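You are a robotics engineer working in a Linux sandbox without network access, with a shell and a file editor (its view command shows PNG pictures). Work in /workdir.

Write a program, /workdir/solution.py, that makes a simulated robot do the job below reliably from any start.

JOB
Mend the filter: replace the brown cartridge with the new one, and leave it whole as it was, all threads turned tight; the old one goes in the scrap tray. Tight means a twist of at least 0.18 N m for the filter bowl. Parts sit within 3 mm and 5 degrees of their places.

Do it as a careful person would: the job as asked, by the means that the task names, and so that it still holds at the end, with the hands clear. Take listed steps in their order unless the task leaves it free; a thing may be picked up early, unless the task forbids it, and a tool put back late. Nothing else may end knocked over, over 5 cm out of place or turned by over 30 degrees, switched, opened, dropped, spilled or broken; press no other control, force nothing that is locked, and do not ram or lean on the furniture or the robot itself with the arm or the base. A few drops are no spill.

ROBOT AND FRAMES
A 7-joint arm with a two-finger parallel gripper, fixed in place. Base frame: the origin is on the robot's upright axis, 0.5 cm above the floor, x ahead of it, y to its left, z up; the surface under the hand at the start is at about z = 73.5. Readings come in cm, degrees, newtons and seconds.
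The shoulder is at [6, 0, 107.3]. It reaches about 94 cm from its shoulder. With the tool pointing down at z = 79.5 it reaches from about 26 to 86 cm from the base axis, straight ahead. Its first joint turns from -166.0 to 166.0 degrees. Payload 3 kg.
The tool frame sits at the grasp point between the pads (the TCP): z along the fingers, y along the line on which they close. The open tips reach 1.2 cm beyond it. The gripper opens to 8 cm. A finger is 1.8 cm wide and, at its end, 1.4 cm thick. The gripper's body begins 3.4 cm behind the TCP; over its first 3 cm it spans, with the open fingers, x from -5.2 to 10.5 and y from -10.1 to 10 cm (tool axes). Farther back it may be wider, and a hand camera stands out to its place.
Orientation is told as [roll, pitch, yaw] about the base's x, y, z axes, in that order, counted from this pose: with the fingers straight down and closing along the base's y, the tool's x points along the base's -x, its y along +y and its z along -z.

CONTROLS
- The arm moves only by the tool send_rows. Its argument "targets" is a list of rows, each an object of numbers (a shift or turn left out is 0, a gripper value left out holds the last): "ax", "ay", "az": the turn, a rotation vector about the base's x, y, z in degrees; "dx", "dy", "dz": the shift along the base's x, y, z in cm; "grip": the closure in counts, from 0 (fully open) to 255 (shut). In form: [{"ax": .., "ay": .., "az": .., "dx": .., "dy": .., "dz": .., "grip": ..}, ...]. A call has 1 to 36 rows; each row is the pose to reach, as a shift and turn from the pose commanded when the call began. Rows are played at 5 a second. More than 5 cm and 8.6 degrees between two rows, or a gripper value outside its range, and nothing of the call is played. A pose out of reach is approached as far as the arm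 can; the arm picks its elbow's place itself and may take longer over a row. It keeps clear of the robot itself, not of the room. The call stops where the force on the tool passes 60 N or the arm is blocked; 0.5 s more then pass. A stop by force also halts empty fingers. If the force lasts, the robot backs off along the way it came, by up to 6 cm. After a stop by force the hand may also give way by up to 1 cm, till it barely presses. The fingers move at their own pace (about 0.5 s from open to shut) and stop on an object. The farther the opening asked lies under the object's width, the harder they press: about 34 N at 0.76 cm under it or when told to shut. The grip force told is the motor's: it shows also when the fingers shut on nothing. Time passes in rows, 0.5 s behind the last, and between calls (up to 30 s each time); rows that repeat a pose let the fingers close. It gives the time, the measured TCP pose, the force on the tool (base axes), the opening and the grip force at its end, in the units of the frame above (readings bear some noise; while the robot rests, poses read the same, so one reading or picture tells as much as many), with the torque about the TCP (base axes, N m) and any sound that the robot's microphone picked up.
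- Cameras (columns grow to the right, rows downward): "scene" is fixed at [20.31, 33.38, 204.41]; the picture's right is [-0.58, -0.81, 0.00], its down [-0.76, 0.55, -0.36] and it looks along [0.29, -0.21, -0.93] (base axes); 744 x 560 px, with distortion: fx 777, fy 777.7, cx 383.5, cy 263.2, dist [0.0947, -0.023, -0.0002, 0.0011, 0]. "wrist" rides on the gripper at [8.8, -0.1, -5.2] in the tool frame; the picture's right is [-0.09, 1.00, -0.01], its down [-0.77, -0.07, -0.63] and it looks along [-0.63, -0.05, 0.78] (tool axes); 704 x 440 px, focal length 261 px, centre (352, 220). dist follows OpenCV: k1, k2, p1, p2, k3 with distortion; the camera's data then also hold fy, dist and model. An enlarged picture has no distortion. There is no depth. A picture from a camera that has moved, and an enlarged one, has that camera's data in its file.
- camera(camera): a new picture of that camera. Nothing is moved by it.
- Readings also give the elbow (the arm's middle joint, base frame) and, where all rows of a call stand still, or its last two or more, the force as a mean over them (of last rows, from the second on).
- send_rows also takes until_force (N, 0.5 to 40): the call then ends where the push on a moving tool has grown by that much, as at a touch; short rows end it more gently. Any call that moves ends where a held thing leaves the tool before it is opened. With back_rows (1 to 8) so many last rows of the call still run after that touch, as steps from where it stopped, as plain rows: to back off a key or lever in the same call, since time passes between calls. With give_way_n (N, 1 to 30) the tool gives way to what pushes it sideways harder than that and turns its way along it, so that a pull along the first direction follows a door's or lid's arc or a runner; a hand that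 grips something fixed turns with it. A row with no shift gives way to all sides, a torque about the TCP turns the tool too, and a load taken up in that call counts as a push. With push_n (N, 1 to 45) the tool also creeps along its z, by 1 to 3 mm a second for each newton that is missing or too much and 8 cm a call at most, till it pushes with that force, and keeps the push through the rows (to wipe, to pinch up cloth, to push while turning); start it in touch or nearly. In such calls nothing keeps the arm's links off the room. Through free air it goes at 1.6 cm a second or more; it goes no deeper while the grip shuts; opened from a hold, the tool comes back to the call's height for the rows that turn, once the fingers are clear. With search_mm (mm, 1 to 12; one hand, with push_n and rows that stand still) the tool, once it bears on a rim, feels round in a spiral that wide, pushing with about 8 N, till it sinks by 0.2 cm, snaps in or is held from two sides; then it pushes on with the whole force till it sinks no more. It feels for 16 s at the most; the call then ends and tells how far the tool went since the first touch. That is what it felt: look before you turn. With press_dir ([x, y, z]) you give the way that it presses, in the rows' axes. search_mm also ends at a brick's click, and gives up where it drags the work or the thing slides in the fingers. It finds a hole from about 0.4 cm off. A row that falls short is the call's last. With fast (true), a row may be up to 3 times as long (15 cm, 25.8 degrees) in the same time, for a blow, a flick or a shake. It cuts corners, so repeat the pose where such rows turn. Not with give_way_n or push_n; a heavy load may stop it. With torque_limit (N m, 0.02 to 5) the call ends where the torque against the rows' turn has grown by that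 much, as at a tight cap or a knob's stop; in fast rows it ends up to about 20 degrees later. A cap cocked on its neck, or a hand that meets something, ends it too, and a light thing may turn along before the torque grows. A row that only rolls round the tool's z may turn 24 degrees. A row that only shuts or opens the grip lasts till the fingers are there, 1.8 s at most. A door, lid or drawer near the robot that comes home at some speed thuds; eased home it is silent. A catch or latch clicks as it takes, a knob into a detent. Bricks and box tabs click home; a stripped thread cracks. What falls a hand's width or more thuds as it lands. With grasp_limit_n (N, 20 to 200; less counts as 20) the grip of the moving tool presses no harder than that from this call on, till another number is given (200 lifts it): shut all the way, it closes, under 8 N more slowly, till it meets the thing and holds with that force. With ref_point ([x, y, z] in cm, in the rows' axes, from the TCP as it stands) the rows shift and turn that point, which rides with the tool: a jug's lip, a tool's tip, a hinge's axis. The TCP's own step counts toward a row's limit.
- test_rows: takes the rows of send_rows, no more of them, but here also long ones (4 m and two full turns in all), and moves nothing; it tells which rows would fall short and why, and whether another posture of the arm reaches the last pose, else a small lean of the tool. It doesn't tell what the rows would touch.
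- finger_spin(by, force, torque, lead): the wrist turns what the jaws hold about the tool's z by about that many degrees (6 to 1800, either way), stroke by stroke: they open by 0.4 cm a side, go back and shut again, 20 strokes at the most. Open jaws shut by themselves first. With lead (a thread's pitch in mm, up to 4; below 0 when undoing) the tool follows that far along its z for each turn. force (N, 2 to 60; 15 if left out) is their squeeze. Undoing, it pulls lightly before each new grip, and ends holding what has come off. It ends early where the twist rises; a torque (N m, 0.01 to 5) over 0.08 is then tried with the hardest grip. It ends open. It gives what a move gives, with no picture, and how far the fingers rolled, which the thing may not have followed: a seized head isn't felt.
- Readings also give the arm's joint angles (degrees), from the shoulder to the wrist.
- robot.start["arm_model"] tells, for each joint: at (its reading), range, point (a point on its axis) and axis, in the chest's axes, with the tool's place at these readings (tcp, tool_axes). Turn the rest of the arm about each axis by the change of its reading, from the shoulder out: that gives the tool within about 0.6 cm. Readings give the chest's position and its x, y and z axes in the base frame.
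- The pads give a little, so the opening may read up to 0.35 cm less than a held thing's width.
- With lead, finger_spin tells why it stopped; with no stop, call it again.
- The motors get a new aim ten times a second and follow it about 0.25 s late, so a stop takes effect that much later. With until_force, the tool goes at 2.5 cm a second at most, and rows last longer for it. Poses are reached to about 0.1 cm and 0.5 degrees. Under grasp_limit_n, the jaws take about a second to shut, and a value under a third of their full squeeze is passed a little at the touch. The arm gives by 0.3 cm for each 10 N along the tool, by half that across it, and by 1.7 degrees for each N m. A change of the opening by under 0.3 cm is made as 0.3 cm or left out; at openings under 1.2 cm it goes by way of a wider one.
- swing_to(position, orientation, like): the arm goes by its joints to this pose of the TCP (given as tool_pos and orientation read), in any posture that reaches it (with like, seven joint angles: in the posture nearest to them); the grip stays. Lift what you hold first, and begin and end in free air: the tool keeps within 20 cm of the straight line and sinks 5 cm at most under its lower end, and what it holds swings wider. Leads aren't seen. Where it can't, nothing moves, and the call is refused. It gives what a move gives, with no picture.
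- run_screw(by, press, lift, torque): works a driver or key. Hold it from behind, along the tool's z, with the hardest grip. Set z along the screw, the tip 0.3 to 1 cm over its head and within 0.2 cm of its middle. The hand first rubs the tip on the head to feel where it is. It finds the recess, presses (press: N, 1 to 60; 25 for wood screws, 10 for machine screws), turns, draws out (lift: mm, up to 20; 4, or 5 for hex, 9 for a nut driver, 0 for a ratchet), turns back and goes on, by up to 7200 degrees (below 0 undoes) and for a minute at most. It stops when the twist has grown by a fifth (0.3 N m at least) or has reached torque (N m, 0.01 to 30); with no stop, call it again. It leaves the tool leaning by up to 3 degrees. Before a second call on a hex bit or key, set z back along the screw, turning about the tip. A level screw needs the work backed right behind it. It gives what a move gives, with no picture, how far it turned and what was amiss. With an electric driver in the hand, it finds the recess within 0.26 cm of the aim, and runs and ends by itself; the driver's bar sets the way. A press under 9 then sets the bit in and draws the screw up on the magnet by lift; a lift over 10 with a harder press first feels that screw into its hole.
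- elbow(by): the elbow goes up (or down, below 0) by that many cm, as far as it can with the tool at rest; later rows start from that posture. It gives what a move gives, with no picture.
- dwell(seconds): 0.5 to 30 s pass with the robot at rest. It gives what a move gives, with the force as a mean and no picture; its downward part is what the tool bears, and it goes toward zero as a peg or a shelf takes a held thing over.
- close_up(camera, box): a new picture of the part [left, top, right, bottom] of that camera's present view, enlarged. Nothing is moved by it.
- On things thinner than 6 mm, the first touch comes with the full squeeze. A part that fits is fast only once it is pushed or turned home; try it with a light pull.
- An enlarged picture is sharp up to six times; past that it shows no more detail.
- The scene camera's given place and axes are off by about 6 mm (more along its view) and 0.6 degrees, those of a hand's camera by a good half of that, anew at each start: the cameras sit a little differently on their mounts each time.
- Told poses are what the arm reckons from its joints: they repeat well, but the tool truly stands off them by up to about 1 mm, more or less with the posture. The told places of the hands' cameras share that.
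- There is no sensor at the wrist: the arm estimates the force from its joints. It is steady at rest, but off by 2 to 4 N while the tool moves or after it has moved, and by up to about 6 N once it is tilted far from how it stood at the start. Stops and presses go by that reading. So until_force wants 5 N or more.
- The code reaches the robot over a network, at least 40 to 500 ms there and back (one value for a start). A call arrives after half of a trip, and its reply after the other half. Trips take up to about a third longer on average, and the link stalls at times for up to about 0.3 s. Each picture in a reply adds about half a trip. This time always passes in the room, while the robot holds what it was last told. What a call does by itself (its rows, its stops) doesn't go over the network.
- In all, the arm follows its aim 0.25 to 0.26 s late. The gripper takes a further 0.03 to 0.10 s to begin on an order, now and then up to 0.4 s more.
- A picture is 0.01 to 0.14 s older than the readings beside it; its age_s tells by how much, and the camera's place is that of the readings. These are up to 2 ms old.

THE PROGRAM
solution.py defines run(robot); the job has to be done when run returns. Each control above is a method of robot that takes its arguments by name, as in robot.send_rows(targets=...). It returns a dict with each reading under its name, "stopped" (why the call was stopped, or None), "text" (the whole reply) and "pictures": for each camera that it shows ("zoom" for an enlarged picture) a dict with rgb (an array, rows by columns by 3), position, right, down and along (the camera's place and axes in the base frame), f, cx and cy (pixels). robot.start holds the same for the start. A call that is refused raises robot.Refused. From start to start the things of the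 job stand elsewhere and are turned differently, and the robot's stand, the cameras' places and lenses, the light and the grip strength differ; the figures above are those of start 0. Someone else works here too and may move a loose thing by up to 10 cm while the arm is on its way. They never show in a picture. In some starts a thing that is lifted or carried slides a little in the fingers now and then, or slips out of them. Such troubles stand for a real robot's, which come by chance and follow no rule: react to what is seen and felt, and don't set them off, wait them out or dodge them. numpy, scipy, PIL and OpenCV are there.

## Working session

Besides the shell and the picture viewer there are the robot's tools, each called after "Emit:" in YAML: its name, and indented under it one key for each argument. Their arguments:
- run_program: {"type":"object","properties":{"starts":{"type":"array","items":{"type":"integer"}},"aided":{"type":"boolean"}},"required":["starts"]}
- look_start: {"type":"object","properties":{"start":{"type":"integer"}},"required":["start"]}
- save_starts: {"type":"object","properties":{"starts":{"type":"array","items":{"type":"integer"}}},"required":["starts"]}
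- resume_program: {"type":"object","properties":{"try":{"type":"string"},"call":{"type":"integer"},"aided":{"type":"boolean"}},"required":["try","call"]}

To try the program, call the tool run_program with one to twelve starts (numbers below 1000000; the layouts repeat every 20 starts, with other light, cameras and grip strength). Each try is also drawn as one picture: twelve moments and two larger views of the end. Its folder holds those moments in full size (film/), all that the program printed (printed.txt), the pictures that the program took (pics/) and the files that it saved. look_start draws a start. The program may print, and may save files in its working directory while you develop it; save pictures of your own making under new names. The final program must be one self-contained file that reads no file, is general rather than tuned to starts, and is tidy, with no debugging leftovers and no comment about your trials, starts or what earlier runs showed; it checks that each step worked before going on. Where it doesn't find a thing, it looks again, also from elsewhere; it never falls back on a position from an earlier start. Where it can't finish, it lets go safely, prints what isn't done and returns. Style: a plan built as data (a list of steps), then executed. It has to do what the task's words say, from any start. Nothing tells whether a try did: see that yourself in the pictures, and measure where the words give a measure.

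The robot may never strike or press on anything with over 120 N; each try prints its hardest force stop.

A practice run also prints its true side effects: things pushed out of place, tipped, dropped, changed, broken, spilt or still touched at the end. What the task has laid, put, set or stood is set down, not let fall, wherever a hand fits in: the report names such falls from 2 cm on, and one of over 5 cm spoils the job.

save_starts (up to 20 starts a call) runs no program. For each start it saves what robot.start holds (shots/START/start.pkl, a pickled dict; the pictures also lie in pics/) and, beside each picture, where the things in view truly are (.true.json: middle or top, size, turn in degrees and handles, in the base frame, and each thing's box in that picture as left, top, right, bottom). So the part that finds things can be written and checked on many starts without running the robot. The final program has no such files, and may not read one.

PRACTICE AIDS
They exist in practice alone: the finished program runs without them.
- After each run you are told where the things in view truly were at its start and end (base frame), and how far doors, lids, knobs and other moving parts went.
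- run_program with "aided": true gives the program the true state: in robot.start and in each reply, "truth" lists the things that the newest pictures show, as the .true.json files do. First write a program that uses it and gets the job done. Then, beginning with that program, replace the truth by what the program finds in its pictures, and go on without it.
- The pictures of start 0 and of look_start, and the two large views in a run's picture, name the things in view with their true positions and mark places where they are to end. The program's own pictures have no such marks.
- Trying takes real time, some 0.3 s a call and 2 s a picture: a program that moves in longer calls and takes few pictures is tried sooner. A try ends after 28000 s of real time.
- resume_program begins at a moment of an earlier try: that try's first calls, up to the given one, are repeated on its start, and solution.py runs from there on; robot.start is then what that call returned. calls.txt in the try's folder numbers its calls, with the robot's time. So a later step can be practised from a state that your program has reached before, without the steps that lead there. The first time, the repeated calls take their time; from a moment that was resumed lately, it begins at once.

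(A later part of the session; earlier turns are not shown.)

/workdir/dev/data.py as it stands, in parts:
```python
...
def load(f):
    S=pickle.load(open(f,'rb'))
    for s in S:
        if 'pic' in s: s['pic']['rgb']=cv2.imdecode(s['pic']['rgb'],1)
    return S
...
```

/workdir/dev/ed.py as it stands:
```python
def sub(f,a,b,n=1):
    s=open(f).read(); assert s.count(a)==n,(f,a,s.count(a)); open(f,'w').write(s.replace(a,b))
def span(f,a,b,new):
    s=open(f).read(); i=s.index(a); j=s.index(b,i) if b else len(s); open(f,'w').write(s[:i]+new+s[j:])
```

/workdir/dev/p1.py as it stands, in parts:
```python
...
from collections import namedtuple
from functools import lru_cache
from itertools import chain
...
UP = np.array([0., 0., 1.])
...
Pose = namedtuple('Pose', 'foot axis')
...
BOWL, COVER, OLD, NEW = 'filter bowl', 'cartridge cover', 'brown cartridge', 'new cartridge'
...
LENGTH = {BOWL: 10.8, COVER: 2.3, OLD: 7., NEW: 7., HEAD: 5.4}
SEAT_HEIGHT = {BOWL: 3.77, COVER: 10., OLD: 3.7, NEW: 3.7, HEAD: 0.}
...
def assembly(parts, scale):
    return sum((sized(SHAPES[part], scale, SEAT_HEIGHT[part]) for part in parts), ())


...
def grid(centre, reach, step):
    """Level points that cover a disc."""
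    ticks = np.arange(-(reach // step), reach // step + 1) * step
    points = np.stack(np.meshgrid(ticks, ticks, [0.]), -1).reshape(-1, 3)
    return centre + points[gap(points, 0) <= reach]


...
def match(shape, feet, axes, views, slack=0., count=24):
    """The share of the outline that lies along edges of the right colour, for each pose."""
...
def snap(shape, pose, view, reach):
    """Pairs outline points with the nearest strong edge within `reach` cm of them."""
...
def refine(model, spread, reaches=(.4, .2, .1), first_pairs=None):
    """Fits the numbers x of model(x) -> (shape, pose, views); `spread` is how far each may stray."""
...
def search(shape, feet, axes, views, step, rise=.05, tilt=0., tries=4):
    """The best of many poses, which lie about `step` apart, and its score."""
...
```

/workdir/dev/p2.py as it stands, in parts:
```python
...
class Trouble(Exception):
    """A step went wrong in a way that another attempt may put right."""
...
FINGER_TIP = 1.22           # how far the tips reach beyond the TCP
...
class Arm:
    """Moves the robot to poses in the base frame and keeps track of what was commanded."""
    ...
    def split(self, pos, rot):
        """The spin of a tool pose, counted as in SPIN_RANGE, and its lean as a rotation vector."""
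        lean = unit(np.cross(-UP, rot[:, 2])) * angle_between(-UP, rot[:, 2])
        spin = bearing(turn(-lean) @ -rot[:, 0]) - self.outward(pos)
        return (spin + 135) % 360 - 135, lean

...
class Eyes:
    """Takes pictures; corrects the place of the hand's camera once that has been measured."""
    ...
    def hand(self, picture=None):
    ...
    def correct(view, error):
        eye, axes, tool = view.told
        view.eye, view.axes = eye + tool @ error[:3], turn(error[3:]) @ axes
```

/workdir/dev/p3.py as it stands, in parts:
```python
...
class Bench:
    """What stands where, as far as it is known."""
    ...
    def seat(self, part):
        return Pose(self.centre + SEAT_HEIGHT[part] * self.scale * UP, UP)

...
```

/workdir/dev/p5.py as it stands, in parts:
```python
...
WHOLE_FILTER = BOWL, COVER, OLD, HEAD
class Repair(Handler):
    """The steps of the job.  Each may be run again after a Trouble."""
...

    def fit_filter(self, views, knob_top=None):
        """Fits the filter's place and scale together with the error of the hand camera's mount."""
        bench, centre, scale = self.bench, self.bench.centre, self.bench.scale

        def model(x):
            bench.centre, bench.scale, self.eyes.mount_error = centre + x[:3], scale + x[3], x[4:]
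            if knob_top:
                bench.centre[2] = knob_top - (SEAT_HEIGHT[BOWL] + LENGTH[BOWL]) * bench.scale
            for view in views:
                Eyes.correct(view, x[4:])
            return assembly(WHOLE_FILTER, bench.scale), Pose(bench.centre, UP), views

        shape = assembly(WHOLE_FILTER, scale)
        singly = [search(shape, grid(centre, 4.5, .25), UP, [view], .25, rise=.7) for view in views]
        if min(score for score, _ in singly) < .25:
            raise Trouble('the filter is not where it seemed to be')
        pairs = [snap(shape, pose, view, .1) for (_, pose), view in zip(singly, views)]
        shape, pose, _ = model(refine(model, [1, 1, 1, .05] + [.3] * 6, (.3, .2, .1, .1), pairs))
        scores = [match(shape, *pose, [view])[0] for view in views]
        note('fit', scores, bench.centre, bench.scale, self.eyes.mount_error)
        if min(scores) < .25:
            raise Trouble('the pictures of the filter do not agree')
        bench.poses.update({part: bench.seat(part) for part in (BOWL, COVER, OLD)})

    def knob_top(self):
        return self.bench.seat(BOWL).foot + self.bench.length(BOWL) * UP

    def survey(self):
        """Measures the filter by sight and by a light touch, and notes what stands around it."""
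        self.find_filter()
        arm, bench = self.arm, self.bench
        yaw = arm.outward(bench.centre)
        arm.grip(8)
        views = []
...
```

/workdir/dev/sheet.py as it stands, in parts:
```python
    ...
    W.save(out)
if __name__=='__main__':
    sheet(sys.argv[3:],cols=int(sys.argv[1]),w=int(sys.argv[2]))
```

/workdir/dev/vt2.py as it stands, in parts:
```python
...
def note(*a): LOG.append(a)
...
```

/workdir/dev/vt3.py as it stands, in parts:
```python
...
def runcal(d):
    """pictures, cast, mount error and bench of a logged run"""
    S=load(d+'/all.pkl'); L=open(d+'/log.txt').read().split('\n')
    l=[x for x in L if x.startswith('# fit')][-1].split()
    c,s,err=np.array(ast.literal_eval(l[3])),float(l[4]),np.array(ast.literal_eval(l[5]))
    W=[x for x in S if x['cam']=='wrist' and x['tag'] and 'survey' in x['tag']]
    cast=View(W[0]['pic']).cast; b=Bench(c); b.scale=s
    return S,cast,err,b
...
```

```bash
cd /workdir && cat dev/data.py; ls dev; for d in runs/02[1-8]_*; do echo -n "$(basename $d) "; grep "# fit" $d/log.txt | tail -1; done
```

```text
import pickle,glob,json,cv2,numpy as np
def load(f):
    S=pickle.load(open(f,'rb'))
    for s in S:
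        if 'pic' in s: s['pic']['rgb']=cv2.imdecode(s['pic']['rgb'],1)
    return S
def start(j):
    d=pickle.load(open(f'/workdir/shots/{j}/start.pkl','rb')); T={}
    for c in ('scene','wrist'):
        for t in json.load(open(f'/workdir/shots/{j}/pics/000_{c}.true.json'))['things']:
            if 'centre' in t or t['name'] not in T: T[t['name']]=t
    return d,T
RUNS=sorted(glob.glob('/workdir/runs/01[25]*/shots.pkl'))
C,O,N,B='cartridge cover','brown cartridge','new cartridge','filter bowl'
def tile(ims,cols,out='/workdir/pics/t.png',w=None):
    if w: ims=[cv2.resize(i,(w,int(i.shape[0]*w/i.shape[1])),interpolation=cv2.INTER_AREA) for i in ims]
    h=max(i.shape[0] for i in ims); w=max(i.shape[1] for i in ims)
    W=np.zeros((h*((len(ims)+cols-1)//cols),w*cols,3),np.uint8)
    for k,i in enumerate(ims): W[k//cols*h:k//cols*h+i.shape[0],k%cols*w:k%cols*w+i.shape[1]]=i
    cv2.imwrite(out,W[...,::-1])
a1.py
a2.py
build.sh
cams.pkl
col.py
data.py
dbg.py
drop.py
e1.py
e2.py
e3.py
e4.py
e5.py
e6.py
e7.py
ed.py
lg.sh
lib0.py
loadstat.py
p1.py
p2.py
p3.py
p4.py
p5.py
proxy.py
sheet.py
show.py
summ.py
t1.py
t10.py
t11.py
t12.py
t13.py
t14.py
t2.py
t3.py
t4.py
t5.py
t6.py
t7.py
t8.py
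t9.py
vt.py
vt2.py
vt3.py
x1.py
021_start20 # fit [0.63,0.61,0.67,0.63,0.72] [64.75,6.38,73.57] 0.99 [-0.47,-0.21,0.48,0.41,-0.21,-0.45] 
021_start21 # fit [0.64,0.6,0.68,0.65,0.67] [58.41,-24.13,74.51] 1.06 [-0.18,0.24,-0.16,-0.18,-0.06,-0.16] 
021_start22 # fit [0.62,0.63,0.68,0.53,0.66] [60.31,43.78,74.71] 1.0 [0.32,0.01,0.19,0.07,0.02,0.2] 
021_start23 # fit [0.61,0.6,0.66,0.54,0.66] [74.45,24.0,74.0] 1.14 [-0.42,-0.08,0.08,0.13,-0.14,0.11] 
021_start24 # fit [0.64,0.62,0.68,0.62,0.73] [62.83,30.82,74.0] 1.08 [-0.63,-0.09,0.38,-0.03,-0.19,-0.32] 
021_start25 # fit [0.64,0.64,0.66,0.57,0.69] [60.51,36.76,73.48] 1.06 [-0.18,0.06,0.14,0.26,0.2,0.35] 
021_start26 # fit [0.64,0.61,0.68,0.5,0.67] [75.79,27.27,73.79] 0.99 [0.36,0.2,-0.48,-0.26,-0.23,-0.24] 
021_start27 # fit [0.58,0.59,0.65,0.48,0.64] [62.56,-3.59,74.58] 1.01 [0.03,0.13,-0.36,0.02,-0.17,0.13] 
021_start28 # fit [0.68,0.68,0.66,0.53,0.68] [66.55,39.46,73.71] 1.11 [0.08,-0.12,0.04,0.34,-0.34,0.23] 
021_start29 # fit [0.6,0.64,0.67,0.54,0.64] [53.29,42.0,74.0] 1.05 [-0.35,0.14,1.03,-0.14,-0.02,0.39] 
021_start30 # fit [0.59,0.58,0.61,0.49,0.61] [55.45,-30.33,74.62] 0.99 [0.03,0.1,-0.06,0.05,0.06,0.31] 
021_start31 # fit [0.55,0.54,0.52,0.41,0.5] [64.53,37.21,73.82] 1.13 [0.08,0.1,-0.11,-0.02,-0.25,-0.28] 
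022_start16 # fit [0.62,0.64,0.62,0.5,0.63] [53.27,49.96,73.86] 1.05 [0.32,0.03,-0.37,-0.03,0.12,-0.05] 
022_start17 # fit [0.64,0.66,0.65,0.56,0.67] [54.5,44.79,74.23] 1.13 [0.73,0.58,-0.84,0.11,0.02,-0.28] 
022_start18 # fit [0.62,0.58,0.68,0.62,0.66] [24.28,65.81,74.18] 1.0 [-0.14,0.02,0.15,0.07,0.0,-0.31] 
022_start19 # fit [0.55,0.54,0.55,0.47,0.58] [27.78,-63.41,74.54] 1.01 [0.26,-0.03,-0.5,-0.24,-0.31,-0.08] 
022_start32 # fit [0.59,0.62,0.65,0.53,0.66] [54.61,54.28,73.41] 1.1 [0.03,0.19,-0.09,0.19,-0.19,-0.04] 
022_start33 # fit [0.61,0.6,0.63,0.54,0.6] [63.8,-12.54,74.24] 1.09 [-0.04,0.21,-0.03,-0.28,0.1,-0.02] 
022_start34 # fit [0.62,0.57,0.62,0.49,0.62] [71.97,28.03,73.14] 0.99 [-0.35,0.03,0.18,-0.23,-0.08,0.1] 
022_start35 # fit [0.67,0.66,0.7,0.54,0.64] [70.85,34.11,73.36] 1.09 [-0.48,0.15,-0.29,0.1,-0.24,-0.14] 
022_start36 # fit [0.58,0.59,0.63,0.52,0.63] [53.21,49.98,73.96] 1.04 [0.68,0.01,-0.83,0.23,-0.06,-0.23] 
022_start37 # fit [0.64,0.64,0.61,0.52,0.6] [54.39,44.87,73.97] 1.14 [-0.61,0.2,0.2,-0.08,-0.35,-0.23] 
022_start38 # fit [0.65,0.65,0.68,0.55,0.66] [24.19,65.79,74.1] 1.01 [-0.51,-0.01,0.44,-0.22,0.09,-0.22] 
022_start39 # fit [0.55,0.51,0.63,0.54,0.63] [27.72,-63.38,74.67] 1.0 [-0.07,-0.28,-0.65,-0.11,-0.24,-0.09] 
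023_start33 024_start32 025_start32 # fit [0.61,0.61,0.64,0.54,0.62] [54.62,54.29,73.45] 1.1 [0.02,0.17,-0.06,0.26,-0.2,-0.07] 
025_start33 # fit [0.62,0.6,0.64,0.53,0.62] [63.8,-12.54,74.26] 1.08 [-0.05,0.2,-0.02,-0.27,0.1,0.02] 
025_start34 # fit [0.62,0.58,0.64,0.51,0.64] [71.98,28.05,73.15] 0.99 [-0.34,0.03,0.2,-0.18,-0.13,-0.01] 
025_start40 # fit [0.63,0.64,0.67,0.53,0.66] [64.79,6.35,73.55] 0.99 [-0.06,-0.06,0.26,-0.2,0.0,0.25] 
025_start41 # fit [0.62,0.62,0.6,0.51,0.61] [58.4,-24.11,74.49] 1.06 [-0.27,-0.02,-0.18,-0.04,0.41,-0.58] 
025_start42 # fit [0.57,0.56,0.59,0.44,0.56] [60.29,43.79,74.79] 0.99 [-0.04,-0.06,-0.6,0.09,0.05,-0.17] 
025_start43 # fit [0.57,0.59,0.62,0.47,0.6] [74.44,24.06,74.01] 1.14 [0.21,-0.04,-0.23,-0.08,-0.23,-0.07] 
025_start44 # fit [0.59,0.57,0.68,0.59,0.67] [62.85,30.84,74.05] 1.08 [-0.39,0.23,0.05,-0.09,0.01,-0.17] 
025_start45 # fit [0.59,0.59,0.58,0.46,0.58] [60.6,36.76,73.44] 1.07 [-0.08,0.27,-0.54,0.2,0.12,-0.26] 
025_start46 # fit [0.6,0.59,0.64,0.53,0.63] [75.74,27.36,73.79] 0.99 [-0.26,-0.21,0.14,-0.04,-0.02,0.23] 
025_start47 # fit [0.64,0.66,0.62,0.48,0.64] [62.67,-3.56,74.61] 1.01 [-0.65,0.3,0.31,0.13,0.12,-0.45] 
025_start48 # fit [0.54,0.57,0.6,0.46,0.58] [66.45,39.43,73.75] 1.1 [-0.2,0.25,0.14,0.23,-0.24,-0.34] 
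026_start41 # fit [0.61,0.62,0.61,0.51,0.61] [58.4,-24.12,74.47] 1.06 [-0.25,-0.04,-0.21,-0.06,0.38,-0.53] 
026_start42 # fit [0.57,0.54,0.59,0.45,0.58] [60.29,43.79,74.79] 0.99 [-0.03,-0.06,-0.62,0.1,0.06,-0.08] 
026_start49 # fit [0.58,0.6,0.58,0.5,0.61] [53.23,42.02,73.88] 1.05 [-0.07,0.07,-0.38,-0.2,0.21,-0.3] 
026_start50 # fit [0.57,0.58,0.62,0.49,0.6] [55.5,-30.25,74.7] 0.98 [0.24,-0.18,-0.09,0.09,0.17,0.04] 
026_start51 # fit [0.68,0.66,0.7,0.57,0.65] [64.53,37.24,73.56] 1.14 [-0.22,0.01,-0.08,0.28,0.3,-0.14] 
026_start52 # fit [0.56,0.55,0.61,0.48,0.62] [54.65,54.24,73.61] 1.09 [-0.04,-0.01,-0.18,0.41,-0.27,-0.04] 
026_start53 # fit [0.63,0.64,0.68,0.54,0.63] [63.78,-12.57,74.28] 1.09 [-0.28,-0.38,-0.26,0.03,-0.04,-0.06] 
026_start54 # fit [0.62,0.59,0.63,0.54,0.65] [72.06,27.99,73.16] 1.0 [0.16,-0.05,0.21,-0.01,-0.13,0.17] 
026_start55 # fit [0.65,0.64,0.7,0.56,0.65] [70.89,34.0,73.36] 1.09 [0.15,0.62,0.13,-0.33,-0.31,-0.0] 
026_start56 # fit [0.59,0.58,0.63,0.57,0.66] [53.31,49.98,73.9] 1.03 [-0.08,-0.02,-0.58,0.07,-0.31,-0.42] 
027_start41 028_start41 # fit [0.61,0.63,0.62,0.5,0.61] [58.41,-24.12,74.48] 1.06 [-0.27,-0.03,-0.19,-0.05,0.38,-0.48] 
028_start57 # fit [0.64,0.64,0.66,0.56,0.66] [54.52,44.83,74.28] 1.13 [-0.24,0.09,-0.35,-0.01,-0.04,-0.05] 
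028_start58 # fit [0.58,0.56,0.55,0.42,0.55] [24.3,65.82,74.05] 1.01 [-0.13,0.24,0.43,0.01,-0.23,0.08] 
028_start59 # fit [0.64,0.66,0.7,0.57,0.66] [27.76,-63.42,74.51] 1.02 [0.37,0.12,-0.25,-0.12,0.11,-0.03] 
028_start60 # fit [0.64,0.61,0.67,0.61,0.68] [64.8,6.32,73.7] 0.99 [0.26,-0.03,-0.29,-0.14,0.15,0.0] 
028_start61 # fit [0.61,0.6,0.7,0.65,0.68] [58.43,-24.05,74.57] 1.06 [-0.26,0.38,-0.08,-0.06,0.04,0.18] 
028_start62 # fit [0.57,0.58,0.64,0.49,0.58] [60.31,43.84,74.84] 0.99 [-0.02,-0.1,-0.07,-0.22,0.06,0.28] 
028_start63 # fit [0.54,0.55,0.56,0.28,0.59] [74.36,24.09,74.45] 1.11 [0.31,-0.15,-0.11,0.21,-0.63,-0.19] 
028_start64 # fit [0.63,0.61,0.63,0.56,0.64] [62.85,30.85,74.06] 1.08 [0.17,0.34,-0.17,0.22,-0.11,0.03] 
028_start65 # fit [0.63,0.62,0.67,0.54,0.64] [60.59,36.81,73.43] 1.07 [-0.3,0.24,0.13,0.06,0.11,0.02] 
028_start66 # fit [0.55,0.53,0.57,0.45,0.58] [75.76,27.3,73.89] 0.98 [-0.25,0.04,-0.15,-0.08,-0.12,0.18] 
028_start67 # fit [0.63,0.62,0.62,0.46,0.6] [62.61,-3.6,74.69] 1.0 [-0.41,0.68,-0.13,-0.05,-0.45,-0.33] 
```

```bash
cd /workdir && sed -n 1,24p runs/028_start63/log.txt | cut -c1-200; cat dev/lib0.py | head -30; cat dev/t14.py
```

```text
N[82.5,7.2,77.9] t0 y-119 C[74.5,24.0,86.7] t0 y-55 B[74.5,24.0,84.4] t0 y-55 O[74.5,24.0,82.2] t0 y-55
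1 find_filter/views/scene camera camer=scene | 
# filter 0.45 P([76.09, 22.44, 73.52] t0.0 b0) 
2 _run_code/survey/grip  grasp=30 n=1 t1.5 [45.04,9.13,110.62] [0.0,0.0,0.0] F[0.1,0.0,0.1] Tz0.0 w8.01 g0.1 j7:12.5 | 
3 _run_code/survey/travel  n=11 t4.3 [59.41,22.08,106.54] [-0.1,0.1,22.2] F[0.2,-0.2,0.1] Tz0.12 w8.01 g0.1 j7:0.8 | T[62.8,42.9,75.6] t0 y-39 L[94.3,33.4,87.1] t0 y-59
4 _run_code/survey/hand camera camer=wrist | 
5 _run_code/survey/travel  n=6 t6.6 [62.34,13.09,106.49] [0.1,0.0,13.3] F[0.2,0.6,-0.1] Tz0.1 w8.01 g0.0 j7:-0.2 | 
6 _run_code/survey/hand camera camer=wrist | 
# fit [0.5,0.49] [74.5,23.86,73.7] 1.08 [-0.14,0.04,0.02,-1.34,0.39,-0.08] 
7 _run_code/survey/travel  n=9 t9.8 [74.48,23.86,98.44] [0.2,0.0,17.7] F[2.0,-0.1,-0.6] Tz0.14 w8.01 g0.1 j7:2.7 | 
8 _run_code/survey/hand camera camer=wrist | 
9 _run_code/survey/travel  n=16 t14.1 [74.41,23.87,92.96] [0.0,0.3,121.0] F[1.3,0.2,0.6] Tz0.09 w8.01 g0.0 j7:-93.5 | 
10 _run_code/survey/hand camera camer=wrist | 
11 _run_code/survey/travel  n=26 t20.4 [74.53,23.86,92.98] [0.2,0.1,-57.5] F[-0.1,1.1,0.1] Tz0.0 w8.01 g0.0 j7:72.7 | 
12 _run_code/survey/hand camera camer=wrist | 
# fit [0.49,0.47,0.37,0.36,0.42] [74.38,24.19,74.59] 1.07 [0.46,-0.17,0.1,0.16,-0.67,0.07] 
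13 _run_code/survey/grip  grasp=30 n=1 t24.2 [74.53,23.85,92.98] [0.2,0.1,-57.4] F[-0.1,1.1,0.1] Tz0.0 w0.0 g22.2 j7:72.6 | 
14 _run_module_as_main/_run_code/survey  n=1 t25.1 [74.37,24.19,92.72] [0.2,0.1,-57.4] F[0.4,-0.3,0.0] Tz0.05 w0.0 g21.9 j7:72.9 | 
15 _run_code/survey/rise  until=6 n=14 t27.5 [74.35,24.17,91.79] [0.2,0.1,-57.4] F[0.1,0.2,1.3] Tz-0.02 w0.0 g21.9 j7:72.8 ['stopped in row 8: the force on the tool changed by as much as was asked; th
16 _run_module_as_main/_run_code/survey  n=1 t28.5 [74.33,24.16,93.75] [0.2,0.1,-57.4] F[2.6,2.1,-0.4] Tz-0.04 w0.0 g21.7 j7:72.9 | 
# fit [0.54,0.55,0.56,0.28,0.59] [74.36,24.09,74.45] 1.11 [0.31,-0.15,-0.11,0.21,-0.63,-0.19] 
# anywhere new cartridge [0.3,0.78] P([82.38, 7.62, 74.25] t0.0 b0) err [-0.12,0.42,0.35] tt0
17 unscrew/take_knob/grip  grasp=30 n=1 t31.8 [74.34,24.16,93.75] [0.2,0.1,-57.4] F[2.6,2.1,-0.5] Tz-0.04 w5.88 g0.0 j7:72.9 | 
18 unscrew/take_knob/travel  n=3 t33.1 [74.41,24.07,94.45] [-0.2,0.2,-55.5] F[2.0,1.4,-0.4] Tz0.05 w5.88 g0.1 j7:71.3 | 
import numpy as np, pickle, cv2
from scipy.spatial.transform import Rotation as Rot
DOWN=np.diag([-1.,1.,-1.])
def rot_of(o): return Rot.from_euler('xyz',o,degrees=True)
class Arm:
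    def __init__(s,robot):
        s.r=robot; s.last=robot.start; s.log=[]
    def take(s,r):
        if 'tool_pos' in r: s.last=r
        return r
    @property
    def p(s): return np.array(s.last['tool_pos'],float)
    @property
    def R(s): return rot_of(s.last['orientation'])
    @property
    def yaw(s): return s.last['orientation'][2]
    def brief(s,tag=''):
        r=s.last
        extra=[l for l in r['text'].split('\n') if not l.startswith(('time_s','tool_pos','orient','ft_force','torque:','gripper_w','grip_force','joint angles','elbow','chest','joints allow','stops so far','mean force','stopped'))]
        print(tag,r['time_s'],r['tool_pos'],r['orientation'],'F',r['ft_force'],'T',r['torque'],'w',r['gripper_width'],r['grip_force'],(r['stopped'] or '')[:70],extra or '')
    def go(s,p=None,yaw=None,R=None,step=4.,hold=0,grip=None,**kw):
        p=s.p if p is None else np.array(p,float)
        if R is None: R=rot_of([0,0,s.yaw if yaw is None else yaw])
        d=p-s.p; a=(R*s.R.inv()).as_rotvec(degrees=True)
        n=int(max(1,np.ceil(np.linalg.norm(d)/step),np.ceil(np.linalg.norm(a)/8.)))
        n=min(n,36-hold)
        rows=[dict(zip(('dx','dy','dz','ax','ay','az'),map(float,np.r_[d,a]*min(k,n)/n))) for k in range(1,n+1+hold)]
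        if grip is not None: rows[0]['grip']=grip
        return s.take(s.r.send_rows(targets=rows,**kw))
    def grip(s,w,**kw):
from vt3 import *
import glob,sys
E=[]
for d in sorted(glob.glob('/workdir/runs/02[12]_*')):
    S,cast,err,b=runcal(d); t=S[-1]['T']['scrap tray']
    xs=[x for x in S if x['cam']=='wrist' and x['tag'] and x['tag'].endswith('hand/call')]
    pick=[x for x in xs if 'survey' in x['tag']][:2]+[x for x in xs if x['tag'].endswith(('scrap_old/hand/call','check_tray/hand/call'))]
    out=[]
    for x in pick:
        tr=find_tray(hview(x,cast,err),b.table)
        if tr is None: out.append('   none   '); continue
        sz=sorted(np.linalg.norm(tr[1:3]-tr[:2],axis=1))[::-1]
        out.append('%.1f(%+.1f%+.1f)'%(gap(tr.mean(0),t['centre']),sz[0]-t['size'][0],sz[1]-t['size'][1]))
    print(d[-11:],*out)
```

```bash
cd /workdir/dev && cat vt3.py | head -40; cat > t15.py <<'EOF'
# replay of the filter fit on logged surveys
import sys,re,ast,glob,os,pickle,time,types
from data import *
G={}
exec(''.join(open(f'/workdir/dev/p{k}.py').read() for k in range(1,6)),G); G['note']=lambda *a: LOG.append(a)
globals().update({k:v for k,v in G.items() if not k.startswith('__')})
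LOG=[]
def surveys():
    f='/workdir/dev/surveys.pkl'; D=pickle.load(open(f,'rb')) if os.path.exists(f) else {}
    for d in sorted(glob.glob('/workdir/runs/0[2-9][0-9]_*')):
        n=int(d.split('start')[-1])
        if n in D or d.split('/')[-1]<'021' or not os.path.exists(d+'/all.pkl'): continue
        L=open(d+'/log.txt').read()
        m=re.search(r'survey/rise  until=6 .*? (\[.*?\])',L)
        if not m: continue
        S=[s for s in pickle.load(open(d+'/all.pkl','rb')) if s['tag'] and s['tag'].endswith('survey/hand/call')][:5]
        if not S[-1]['T']: continue
        D[n]=dict(S=S,knob=ast.literal_eval(m[1])[2]-FINGER_TIP,c0=np.array(ast.literal_eval(re.findall(r'# filter \S+ P\((\[.*?\])',L)[-1])))
    pickle.dump(D,open(f,'wb')); return D
def setup(d):
    r=Repair.__new__(Repair); arm=r.arm=Arm.__new__(Arm); r.eyes=Eyes(arm); r.bench=Bench(d['c0'].copy())
    def view(s):
        arm.reading={'tool_pos':s['p'],'orientation':s['o'],'gripper_width':s['w']}
        v=r.eyes.hand(dict(s['pic'],rgb=cv2.imdecode(s['pic']['rgb'],1)))
        if r.eyes.cast is None: r.eyes.cast=v.cast
        return v
    return r,view
def report(r,d):
    T=d['S'][-1]['T']; b=T[B]; sc=T[O]['size'][2]/7
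    table=T[O]['centre'][2]-7.2*sc
    return '%s e%s s%+.3f'%(np.round(LOG[-1][1],2).tolist(),np.round(r.bench.centre-[*b['centre'][:2],table],2).tolist(),r.bench.scale-sc)
if __name__=='__main__':
    D=surveys()
    for n in (list(map(int,sys.argv[1:])) or sorted(D)):
        d=D[n]; r,view=setup(d); out=[]; t=time.time()
        try:
            V=[view(s) for s in d['S'][:2]]; r.fit_filter(V); out.append(report(r,d))
            V+=[view(s) for s in d['S'][2:]]; r.fit_filter(V); out.append(report(r,d))
            r.fit_filter(V,d['knob']); out.append(report(r,d))
        except Trouble as e: out.append(str(e))
        print(n,' | '.join(out).replace(', ',','),'%.0fs'%(time.time()-t),flush=True)
EOF
python3 t15.py
```

```text
from vt2 import *
import re,ast
def runcal(d):
    """pictures, cast, mount error and bench of a logged run"""
    S=load(d+'/all.pkl'); L=open(d+'/log.txt').read().split('\n')
    l=[x for x in L if x.startswith('# fit')][-1].split()
    c,s,err=np.array(ast.literal_eval(l[3])),float(l[4]),np.array(ast.literal_eval(l[5]))
    W=[x for x in S if x['cam']=='wrist' and x['tag'] and 'survey' in x['tag']]
    cast=View(W[0]['pic']).cast; b=Bench(c); b.scale=s
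    return S,cast,err,b
exec(open('p4.py').read()); exec(open('p5.py').read())
class Fake:
    def __init__(s,j): s.start=start(j)[0]
def parse_pose(l):
    m=re.search(r'P\((\[.*?\]) t([\d.]+) b(-?\d+)\)',l); t=np.radians(float(m[2]))
    return Pose(np.array(ast.literal_eval(m[1])),np.sin(t)*heading(float(m[3]))+np.cos(t)*UP)
def world(d):
    """a Repair in the state at the end of a logged run"""
    S,cast,err,b=runcal(d); r=Repair(Fake(int(d.split('start')[-1])%40)); r.bench=b
    sv=[hview(x,cast,err) for x in S if x['cam']=='wrist' and x['tag'] and 'survey' in x['tag']][:3]
    b.leaflet=find_leaflet(sv,b.table); b.tray=next(t for t in (find_tray(v,b.table) for v in sv) if t is not None)
    for k in (B,C,O,N):
        t=S[-1]['T'][k]
        if t['tilt']<5: b.poses[k]=Pose(np.array(t['centre'])-UP*t['size'][2]/2,UP)
    return r,S,cast,err
16 [0.62,0.64] e[0.52,0.57,-0.85] s+0.019 | [0.62,0.64,0.62,0.5,0.63] e[-0.03,0.06,-0.39] s+0.004 | [0.62,0.64,0.62,0.5,0.63] e[-0.03,0.06,0.07] s+0.003 2s
17 [0.61,0.62] e[0.23,0.11,-1.2] s-0.035 | [0.61,0.6,0.48,0.31,0.48] e[-0.23,0.06,-0.32] s-0.057 | [0.64,0.66,0.65,0.56,0.67] e[-0.0,-0.0,0.17] s-0.013 2s
18 [0.56,0.52] e[-0.09,0.44,-0.19] s+0.029 | [0.62,0.57,0.68,0.61,0.65] e[-0.02,0.02,0.3] s-0.010 | [0.63,0.58,0.68,0.62,0.66] e[-0.02,0.01,0.18] s-0.010 2s
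19 [0.55,0.55] e[0.33,-0.81,-0.98] s+0.010 | [0.55,0.54,0.55,0.47,0.58] e[0.08,-0.01,-0.51] s-0.002 | [0.55,0.54,0.55,0.47,0.58] e[0.09,-0.01,0.04] s-0.002 2s
20 [0.49,0.44] e[-0.2,-0.36,-0.62] s+0.073 | [0.63,0.61,0.67,0.63,0.72] e[-0.06,-0.03,0.44] s-0.007 | [0.63,0.61,0.67,0.63,0.72] e[-0.05,-0.02,0.07] s-0.008 2s
21 [0.65,0.61] e[-0.06,-0.11,-0.1] s-0.018 | [0.64,0.6,0.68,0.65,0.67] e[0.01,-0.03,-0.1] s-0.013 | [0.64,0.6,0.69,0.65,0.67] e[0.01,-0.03,0.13] s-0.013 2s
22 [0.63,0.63] e[0.98,0.6,-0.7] s+0.016 | [0.62,0.63,0.68,0.53,0.66] e[0.0,-0.02,0.09] s-0.004 | [0.62,0.63,0.68,0.53,0.66] e[0.01,-0.02,-0.0] s-0.003 2s
23 [0.62,0.6] e[-1.27,-0.54,0.73] s-0.071 | [0.62,0.62,0.61,0.46,0.64] e[-0.07,0.0,0.34] s-0.024 | [0.61,0.6,0.66,0.54,0.66] e[-0.05,-0.0,0.04] s-0.004 2s
24 [0.65,0.62] e[-0.5,-0.19,0.68] s-0.018 | [0.64,0.62,0.68,0.62,0.73] e[0.03,0.02,0.48] s-0.006 | [0.64,0.62,0.68,0.62,0.73] e[0.03,0.02,0.12] s-0.006 2s
25 [0.64,0.64] e[-0.25,-0.19,0.31] s-0.011 | [0.64,0.64,0.66,0.57,0.69] e[-0.09,0.06,0.27] s-0.009 | [0.64,0.64,0.66,0.57,0.69] e[-0.09,0.06,0.1] s-0.008 2s
26 [0.53,0.56] e[1.32,-0.03,-2.02] s+0.075 | [0.64,0.61,0.67,0.51,0.68] e[-0.02,-0.04,-0.57] s+0.003 | [0.64,0.61,0.68,0.5,0.67] e[-0.01,-0.03,0.08] s+0.002 2s
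27 [0.58,0.59] e[0.26,-0.19,-0.74] s+0.009 | [0.58,0.59,0.65,0.48,0.64] e[-0.04,0.01,-0.4] s-0.002 | [0.58,0.59,0.65,0.48,0.64] e[-0.04,0.01,-0.01] s-0.001 2s
28 [0.68,0.68] e[0.24,-0.11,0.15] s-0.009 | [0.68,0.68,0.66,0.53,0.68] e[0.04,0.06,0.2] s-0.008 | [0.68,0.68,0.66,0.53,0.68] e[0.05,0.06,0.14] s-0.008 2s
29 [0.61,0.65] e[0.34,-0.2,0.99] s+0.001 | [0.6,0.64,0.67,0.54,0.64] e[0.1,0.0,1.07] s+0.007 | [0.6,0.64,0.67,0.54,0.64] e[0.09,0.0,0.02] s+0.007 2s
30 [0.59,0.58] e[0.53,-0.55,-0.7] s+0.005 | [0.59,0.58,0.61,0.49,0.61] e[-0.05,-0.02,-0.05] s-0.009 | [0.59,0.58,0.61,0.49,0.61] e[-0.05,-0.03,0.13] s-0.010 2s
31 [0.51,0.49] e[-0.23,-0.34,0.07] s-0.050 | [0.53,0.53,0.39,0.3,0.33] e[-0.04,0.09,0.08] s-0.029 | [0.55,0.54,0.52,0.41,0.5] e[0.04,0.01,0.25] s-0.015 2s
32 [0.6,0.62] e[0.19,0.03,-0.22] s+0.006 | [0.59,0.62,0.65,0.53,0.66] e[-0.09,0.08,-0.19] s+0.003 | [0.59,0.61,0.65,0.53,0.66] e[-0.09,0.08,-0.07] s+0.002 2s
33 [0.62,0.6] e[-0.23,-0.08,0.13] s-0.006 | [0.61,0.6,0.63,0.54,0.6] e[-0.0,0.06,-0.01] s+0.001 | [0.61,0.6,0.63,0.54,0.6] e[-0.0,0.06,-0.05] s+0.001 2s
34 [0.41,0.39] e[-0.75,-0.08,-0.37] s+0.077 | [0.62,0.57,0.62,0.49,0.62] e[-0.12,0.02,0.2] s-0.006 | [0.62,0.57,0.62,0.49,0.62] e[-0.13,0.03,0.03] s-0.005 2s
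35 [0.67,0.67] e[-0.67,-0.36,0.25] s-0.004 | [0.67,0.66,0.7,0.54,0.64] e[-0.05,0.11,-0.17] s+0.009 | [0.67,0.66,0.7,0.54,0.64] e[-0.05,0.11,0.08] s+0.009 2s
36 [0.58,0.59] e[0.46,0.87,-1.27] s+0.012 | [0.58,0.59,0.64,0.52,0.63] e[-0.09,0.07,-0.77] s-0.005 | [0.58,0.59,0.63,0.52,0.63] e[-0.09,0.08,0.16] s-0.004 2s
37 [0.57,0.58] e[-1.04,-0.84,0.6] s-0.042 | [0.65,0.64,0.61,0.52,0.61] e[-0.11,0.07,0.12] s+0.001 | [0.65,0.64,0.61,0.52,0.6] e[-0.11,0.07,-0.11] s+0.001 2s
38 [0.64,0.66] e[-0.3,-0.1,0.39] s-0.007 | [0.64,0.65,0.68,0.55,0.66] e[-0.11,-0.01,0.51] s-0.006 | [0.64,0.65,0.69,0.55,0.67] e[-0.11,-0.01,0.09] s-0.006 2s
39 [0.49,0.44] e[0.26,-0.13,-1.24] s+0.040 | [0.55,0.51,0.63,0.54,0.63] e[0.02,0.02,-0.61] s-0.010 | [0.55,0.51,0.63,0.54,0.63] e[0.02,0.02,0.17] s-0.012 2s
40 [0.64,0.64] e[0.11,-0.14,0.2] s-0.003 | [0.63,0.64,0.67,0.53,0.66] e[-0.01,-0.05,0.39] s-0.005 | [0.63,0.64,0.67,0.53,0.66] e[-0.01,-0.05,0.04] s-0.005 2s
41 [0.63,0.62] e[0.11,0.48,-0.12] s-0.013 | [0.62,0.62,0.61,0.51,0.61] e[-0.0,-0.02,-0.12] s-0.011 | [0.62,0.62,0.61,0.51,0.61] e[-0.0,-0.01,0.11] s-0.011 2s
42 [0.57,0.57] e[0.3,0.27,-0.93] s-0.002 | [0.57,0.56,0.59,0.44,0.56] e[-0.01,-0.01,-0.54] s-0.008 | [0.57,0.56,0.59,0.44,0.56] e[-0.01,-0.01,0.09] s-0.008 2s
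43 [0.56,0.56] e[-0.37,-0.05,0.38] s-0.073 | [0.58,0.58,0.62,0.47,0.62] e[-0.06,0.06,-0.2] s-0.011 | [0.57,0.59,0.62,0.47,0.6] e[-0.06,0.06,0.04] s-0.006 2s
44 [0.61,0.58] e[0.05,-0.08,0.19] s-0.015 | [0.59,0.57,0.68,0.59,0.67] e[0.05,0.04,0.24] s-0.007 | [0.59,0.57,0.68,0.59,0.67] e[0.05,0.04,0.16] s-0.006 2s
45 [0.59,0.6] e[-0.12,-0.12,-0.41] s-0.006 | [0.59,0.59,0.58,0.46,0.58] e[-0.0,0.06,-0.44] s-0.003 | [0.59,0.59,0.58,0.46,0.58] e[-0.0,0.06,0.06] s-0.003 2s
46 [0.6,0.6] e[-0.05,0.01,0.32] s-0.001 | [0.6,0.59,0.64,0.53,0.63] e[0.04,0.06,0.27] s+0.003 | [0.6,0.59,0.64,0.53,0.63] e[0.04,0.06,0.09] s+0.002 2s
47 [0.63,0.66] e[-0.42,0.16,0.31] s-0.006 | [0.64,0.66,0.62,0.48,0.64] e[0.07,0.04,0.36] s-0.002 | [0.64,0.66,0.62,0.48,0.64] e[0.07,0.04,0.01] s-0.001 2s
48 [0.55,0.57] e[-0.26,-0.22,0.61] s-0.019 | [0.54,0.57,0.6,0.46,0.58] e[-0.05,0.03,0.37] s-0.013 | [0.54,0.57,0.6,0.46,0.58] e[-0.05,0.03,0.17] s-0.013 2s
49 [0.58,0.6] e[0.09,0.26,-0.52] s+0.008 | [0.58,0.6,0.58,0.5,0.61] e[0.04,0.02,-0.48] s+0.008 | [0.58,0.6,0.58,0.5,0.61] e[0.03,0.02,-0.11] s+0.008 2s
50 [0.57,0.58] e[0.63,-0.15,-0.62] s+0.003 | [0.57,0.58,0.62,0.49,0.6] e[0.0,0.05,0.03] s-0.016 | [0.57,0.58,0.62,0.49,0.6] e[-0.0,0.05,0.2] s-0.016 2s
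51 [0.66,0.63] e[-0.8,-0.17,0.2] s-0.036 | [0.68,0.66,0.69,0.57,0.65] e[-0.08,0.04,-0.06] s-0.002 | [0.68,0.66,0.7,0.57,0.65] e[-0.07,0.04,-0.01] s-0.001 2s
52 [0.57,0.55] e[-0.03,-0.07,-0.04] s-0.012 | [0.56,0.55,0.61,0.48,0.62] e[-0.05,0.04,-0.05] s-0.010 | [0.56,0.55,0.61,0.48,0.62] e[-0.05,0.04,0.12] s-0.010 2s
53 [0.63,0.65] e[-0.45,0.1,-0.15] s-0.003 | [0.63,0.64,0.68,0.54,0.63] e[-0.02,0.03,-0.31] s+0.001 | [0.63,0.64,0.68,0.54,0.63] e[-0.02,0.03,-0.01] s+0.001 2s
54 [0.62,0.6] e[0.59,0.19,-0.14] s+0.005 | [0.62,0.59,0.64,0.54,0.65] e[-0.04,-0.01,0.21] s-0.003 | [0.62,0.59,0.63,0.54,0.65] e[-0.04,-0.01,0.06] s-0.003 2s
55 [0.65,0.65] e[0.34,-0.36,0.24] s-0.001 | [0.65,0.64,0.7,0.56,0.65] e[-0.01,-0.0,0.18] s+0.000 | [0.65,0.64,0.7,0.56,0.65] e[-0.01,0.0,0.07] s+0.000 2s
56 [0.6,0.59] e[0.34,0.52,-0.81] s-0.007 | [0.58,0.58,0.64,0.57,0.65] e[0.01,0.08,-0.55] s-0.008 | [0.59,0.58,0.63,0.56,0.66] e[0.01,0.08,0.11] s-0.009 2s
57 [0.65,0.64] e[-0.2,-0.39,0.03] s-0.024 | [0.64,0.64,0.66,0.56,0.66] e[0.02,0.02,-0.08] s-0.015 | [0.64,0.64,0.66,0.56,0.66] e[0.02,0.02,0.21] s-0.015 2s
58 [0.58,0.57] e[0.34,0.23,0.25] s+0.002 | [0.58,0.56,0.55,0.42,0.55] e[-0.0,0.02,0.45] s-0.000 | [0.58,0.56,0.55,0.42,0.55] e[-0.0,0.02,0.05] s+0.000 2s
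59 [0.64,0.66] e[0.31,-1.04,-0.98] s+0.019 | [0.64,0.66,0.7,0.57,0.66] e[0.06,-0.02,-0.43] s+0.001 | [0.64,0.66,0.7,0.57,0.66] e[0.06,-0.02,0.01] s+0.001 2s
60 [0.58,0.57] e[1.11,0.12,-1.04] s+0.031 | [0.64,0.62,0.67,0.61,0.68] e[-0.0,-0.08,-0.19] s-0.013 | [0.64,0.61,0.67,0.61,0.68] e[-0.0,-0.07,0.2] s-0.014 2s
61 [0.63,0.62] e[-0.25,-0.25,0.05] s-0.023 | [0.61,0.6,0.7,0.65,0.68] e[0.03,0.05,0.12] s-0.015 | [0.61,0.6,0.7,0.65,0.68] e[0.03,0.05,0.18] s-0.015 2s
62 [0.58,0.59] e[0.55,0.32,-0.33] s-0.006 | [0.57,0.58,0.64,0.49,0.58] e[0.01,0.04,0.01] s-0.009 | [0.57,0.58,0.64,0.49,0.58] e[0.01,0.04,0.13] s-0.008 2s
63 [0.5,0.49] e[0.0,-0.14,-0.27] s-0.059 | [0.49,0.47,0.37,0.35,0.42] e[-0.12,0.19,0.63] s-0.079 | [0.54,0.55,0.56,0.28,0.59] e[-0.13,0.09,0.48] s-0.036 2s
64 [0.64,0.61] e[0.17,-0.2,-0.09] s-0.010 | [0.63,0.61,0.63,0.56,0.64] e[0.05,0.05,-0.02] s-0.005 | [0.63,0.61,0.63,0.56,0.64] e[0.05,0.05,0.17] s-0.005 2s
65 [0.64,0.63] e[-0.08,-0.14,0.19] s-0.007 | [0.63,0.62,0.67,0.54,0.64] e[-0.01,0.11,0.14] s-0.003 | [0.63,0.62,0.67,0.53,0.64] e[-0.01,0.11,0.04] s-0.003 2s
66 [0.55,0.54] e[0.27,-0.27,-0.19] s-0.004 | [0.55,0.53,0.57,0.45,0.58] e[0.06,0.01,-0.03] s-0.006 | [0.55,0.53,0.57,0.45,0.58] e[0.06,0.01,0.19] s-0.008 2s
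67 [0.62,0.62] e[-0.21,-0.36,-0.14] s-0.004 | [0.63,0.62,0.62,0.46,0.6] e[0.01,0.0,-0.18] s-0.010 | [0.63,0.62,0.62,0.46,0.6] e[0.01,-0.0,0.1] s-0.010 2s
```

```bash
cd /workdir/dev && cat > /tmp/e.py <<'EOF'
from ed import *
span('p5.py','    def fit_filter(self','    def knob_top','''    def fit_filter(self, views, knob_top=None):
        """Fits the filter's place and scale together with the error of the hand camera's mount."""
        bench, centre = self.bench, self.bench.centre

        def model(scale, x):
            bench.centre, bench.scale, self.eyes.mount_error = centre + x[:3], scale + x[3], x[4:]
            if knob_top:
                bench.centre[2] = knob_top - (SEAT_HEIGHT[BOWL] + LENGTH[BOWL]) * bench.scale
            for view in views:
                Eyes.correct(view, x[4:])
            return assembly(WHOLE_FILTER, bench.scale), Pose(bench.centre, UP), views

        def edges(scale):
            shape = assembly(WHOLE_FILTER, scale)
            singly = [search(shape, grid(centre, 4.5, .25), UP, [view], .25, rise=.7)[1] for view in views]
            if not all(singly):
                raise Trouble('the filter is not where it seemed to be')
            return [snap(shape, pose, view, .1) for pose, view in zip(singly, views)]

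        def fit(scale, pairs):
            x = refine(partial(model, scale), [1, 1, 1, .05] + [.3] * 6, (.3, .2, .1, .1), pairs)
            shape, pose, _ = model(scale, x)
            return [match(shape, *pose, [view])[0] for view in views], scale, x

        guesses = [(scale, edges(scale)) for scale in bench.scale + np.array([0, -.06, .06])]
        scores, *best = max((fit(*guess) for guess in guesses), key=lambda result: sum(result[0]))
        model(*best)
        note('fit', scores, bench.centre, bench.scale, self.eyes.mount_error)
        if min(scores) < .25:
            raise Trouble('the pictures of the filter do not agree')
        bench.poses.update({part: bench.seat(part) for part in (BOWL, COVER, OLD)})

''')
sub('p1.py','from functools import lru_cache','from functools import lru_cache, partial')
EOF
PYTHONPATH=. python3 /tmp/e.py && python3 t15.py | awk -F'|' '{split($1,a," "); print a[1], a[2], a[4], "|", $3}'
```

```text
16 [0.62,0.64] s+0.015 |  [0.62,0.64,0.62,0.5,0.63] e[-0.03,0.06,0.06] s+0.003 6s
17 [0.64,0.66] s+0.011 |  [0.64,0.66,0.65,0.56,0.67] e[-0.0,-0.0,0.16] s-0.012 5s
18 [0.64,0.59] s-0.017 |  [0.63,0.58,0.68,0.62,0.66] e[-0.02,0.01,0.2] s-0.011 5s
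19 [0.55,0.55] s+0.010 |  [0.55,0.54,0.55,0.47,0.58] e[0.09,-0.01,0.04] s-0.002 5s
20 [0.64,0.62] s-0.021 |  [0.63,0.61,0.67,0.63,0.72] e[-0.05,-0.02,0.08] s-0.008 5s
21 [0.65,0.61] s-0.018 |  [0.64,0.6,0.69,0.65,0.67] e[0.01,-0.03,0.13] s-0.013 5s
22 [0.63,0.63] s+0.016 |  [0.62,0.63,0.68,0.53,0.66] e[0.01,-0.02,-0.0] s-0.003 5s
23 [0.61,0.61] s-0.008 |  [0.61,0.6,0.66,0.54,0.66] e[-0.05,-0.0,0.01] s-0.002 6s
24 [0.65,0.62] s-0.018 |  [0.64,0.62,0.68,0.62,0.73] e[0.03,0.02,0.12] s-0.006 5s
25 [0.64,0.64] s-0.012 |  [0.64,0.64,0.66,0.57,0.69] e[-0.09,0.06,0.09] s-0.008 5s
26 [0.64,0.61] s+0.015 |  [0.64,0.61,0.68,0.5,0.67] e[-0.01,-0.03,0.08] s+0.002 5s
27 [0.58,0.59] s+0.007 |  [0.58,0.59,0.65,0.48,0.64] e[-0.04,0.02,-0.01] s-0.002 5s
28 [0.68,0.68] s-0.009 |  [0.68,0.68,0.66,0.53,0.68] e[0.05,0.06,0.14] s-0.008 5s
29 [0.61,0.65] s+0.001 |  [0.6,0.64,0.67,0.54,0.64] e[0.09,0.0,0.02] s+0.007 5s
30 [0.59,0.58] s+0.005 |  [0.59,0.58,0.61,0.49,0.61] e[-0.05,-0.03,0.13] s-0.010 5s
31 [0.54,0.54] s-0.008 |  [0.54,0.54,0.52,0.41,0.5] e[0.03,0.01,0.25] s-0.015 5s
32 [0.6,0.62] s+0.006 |  [0.59,0.61,0.65,0.53,0.66] e[-0.09,0.08,-0.07] s+0.002 5s
33 [0.62,0.6] s-0.009 |  [0.61,0.6,0.63,0.54,0.6] e[-0.0,0.06,-0.04] s+0.001 5s
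34 [0.63,0.58] s-0.019 |  [0.62,0.57,0.62,0.49,0.62] e[-0.13,0.03,0.03] s-0.005 5s
35 [0.67,0.67] s-0.006 |  [0.67,0.66,0.7,0.54,0.64] e[-0.05,0.11,0.07] s+0.009 5s
36 [0.58,0.59] s+0.010 |  [0.58,0.59,0.63,0.52,0.63] e[-0.09,0.08,0.16] s-0.004 6s
37 [0.65,0.64] s-0.012 |  [0.64,0.64,0.61,0.52,0.6] e[-0.11,0.07,-0.1] s+0.001 5s
38 [0.66,0.66] s-0.021 |  [0.65,0.65,0.69,0.55,0.67] e[-0.11,-0.01,0.1] s-0.006 5s
39 [0.57,0.53] s-0.021 |  [0.55,0.51,0.63,0.54,0.63] e[0.02,0.02,0.17] s-0.012 5s
40 [0.64,0.64] s-0.006 |  [0.63,0.64,0.67,0.53,0.66] e[-0.01,-0.05,0.04] s-0.005 5s
41 [0.63,0.62] s-0.013 |  [0.62,0.62,0.61,0.51,0.61] e[-0.0,-0.01,0.11] s-0.011 5s
42 [0.57,0.57] s-0.003 |  [0.57,0.56,0.59,0.44,0.56] e[-0.01,-0.01,0.09] s-0.008 4s
43 [0.57,0.59] s+0.004 |  [0.57,0.59,0.62,0.47,0.6] e[-0.06,0.06,0.05] s-0.006 5s
44 [0.61,0.58] s-0.015 |  [0.59,0.57,0.68,0.59,0.67] e[0.05,0.04,0.16] s-0.006 5s
45 [0.59,0.6] s-0.007 |  [0.59,0.59,0.58,0.46,0.58] e[-0.0,0.06,0.05] s-0.003 5s
46 [0.61,0.6] s-0.006 |  [0.6,0.59,0.64,0.53,0.63] e[0.03,0.06,0.09] s+0.002 5s
47 [0.63,0.66] s-0.006 |  [0.64,0.66,0.62,0.48,0.64] e[0.07,0.04,0.01] s-0.001 5s
48 [0.55,0.57] s-0.019 |  [0.54,0.57,0.6,0.46,0.58] e[-0.05,0.03,0.17] s-0.013 5s
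49 [0.58,0.6] s+0.008 |  [0.58,0.6,0.58,0.5,0.61] e[0.03,0.02,-0.11] s+0.008 5s
50 [0.57,0.59] s-0.002 |  [0.57,0.58,0.62,0.49,0.6] e[-0.0,0.05,0.21] s-0.016 5s
51 [0.68,0.66] s-0.006 |  [0.68,0.66,0.7,0.57,0.65] e[-0.07,0.04,-0.02] s-0.000 5s
52 [0.57,0.55] s-0.012 |  [0.56,0.55,0.61,0.48,0.62] e[-0.05,0.04,0.12] s-0.010 5s
53 [0.63,0.65] s-0.003 |  [0.63,0.64,0.68,0.54,0.63] e[-0.02,0.03,-0.01] s+0.001 5s
54 [0.62,0.6] s+0.005 |  [0.62,0.59,0.63,0.54,0.65] e[-0.04,-0.01,0.06] s-0.003 5s
55 [0.65,0.65] s-0.001 |  [0.65,0.64,0.7,0.56,0.65] e[-0.01,0.0,0.07] s+0.000 5s
56 [0.6,0.59] s-0.007 |  [0.59,0.58,0.63,0.56,0.66] e[0.01,0.08,0.11] s-0.009 5s
57 [0.65,0.64] s-0.022 |  [0.64,0.64,0.66,0.56,0.66] e[0.02,0.03,0.2] s-0.015 5s
58 [0.58,0.57] s+0.002 |  [0.58,0.56,0.55,0.42,0.55] e[-0.0,0.02,0.05] s+0.000 5s
59 [0.64,0.66] s+0.016 |  [0.64,0.66,0.7,0.57,0.66] e[0.06,-0.02,0.01] s+0.001 5s
60 [0.65,0.62] s-0.002 |  [0.64,0.62,0.67,0.61,0.68] e[-0.0,-0.08,0.2] s-0.014 5s
61 [0.63,0.62] s-0.023 |  [0.61,0.6,0.7,0.65,0.68] e[0.03,0.05,0.18] s-0.015 5s
62 [0.58,0.59] s-0.006 |  [0.57,0.58,0.64,0.49,0.58] e[0.01,0.04,0.13] s-0.008 5s
63 [0.53,0.54] s-0.004 |  [0.53,0.53,0.6,0.49,0.6] e[-0.02,-0.0,0.13] s-0.012 5s
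64 [0.64,0.61] s-0.007 |  [0.63,0.61,0.63,0.56,0.64] e[0.05,0.06,0.17] s-0.004 5s
65 [0.64,0.63] s-0.007 |  [0.63,0.62,0.67,0.53,0.64] e[-0.01,0.11,0.04] s-0.003 5s
66 [0.56,0.54] s-0.007 |  [0.55,0.53,0.57,0.45,0.59] e[0.06,0.0,0.19] s-0.008 5s
67 [0.62,0.62] s-0.004 |  [0.63,0.62,0.62,0.46,0.6] e[0.01,-0.0,0.1] s-0.010 5s
```

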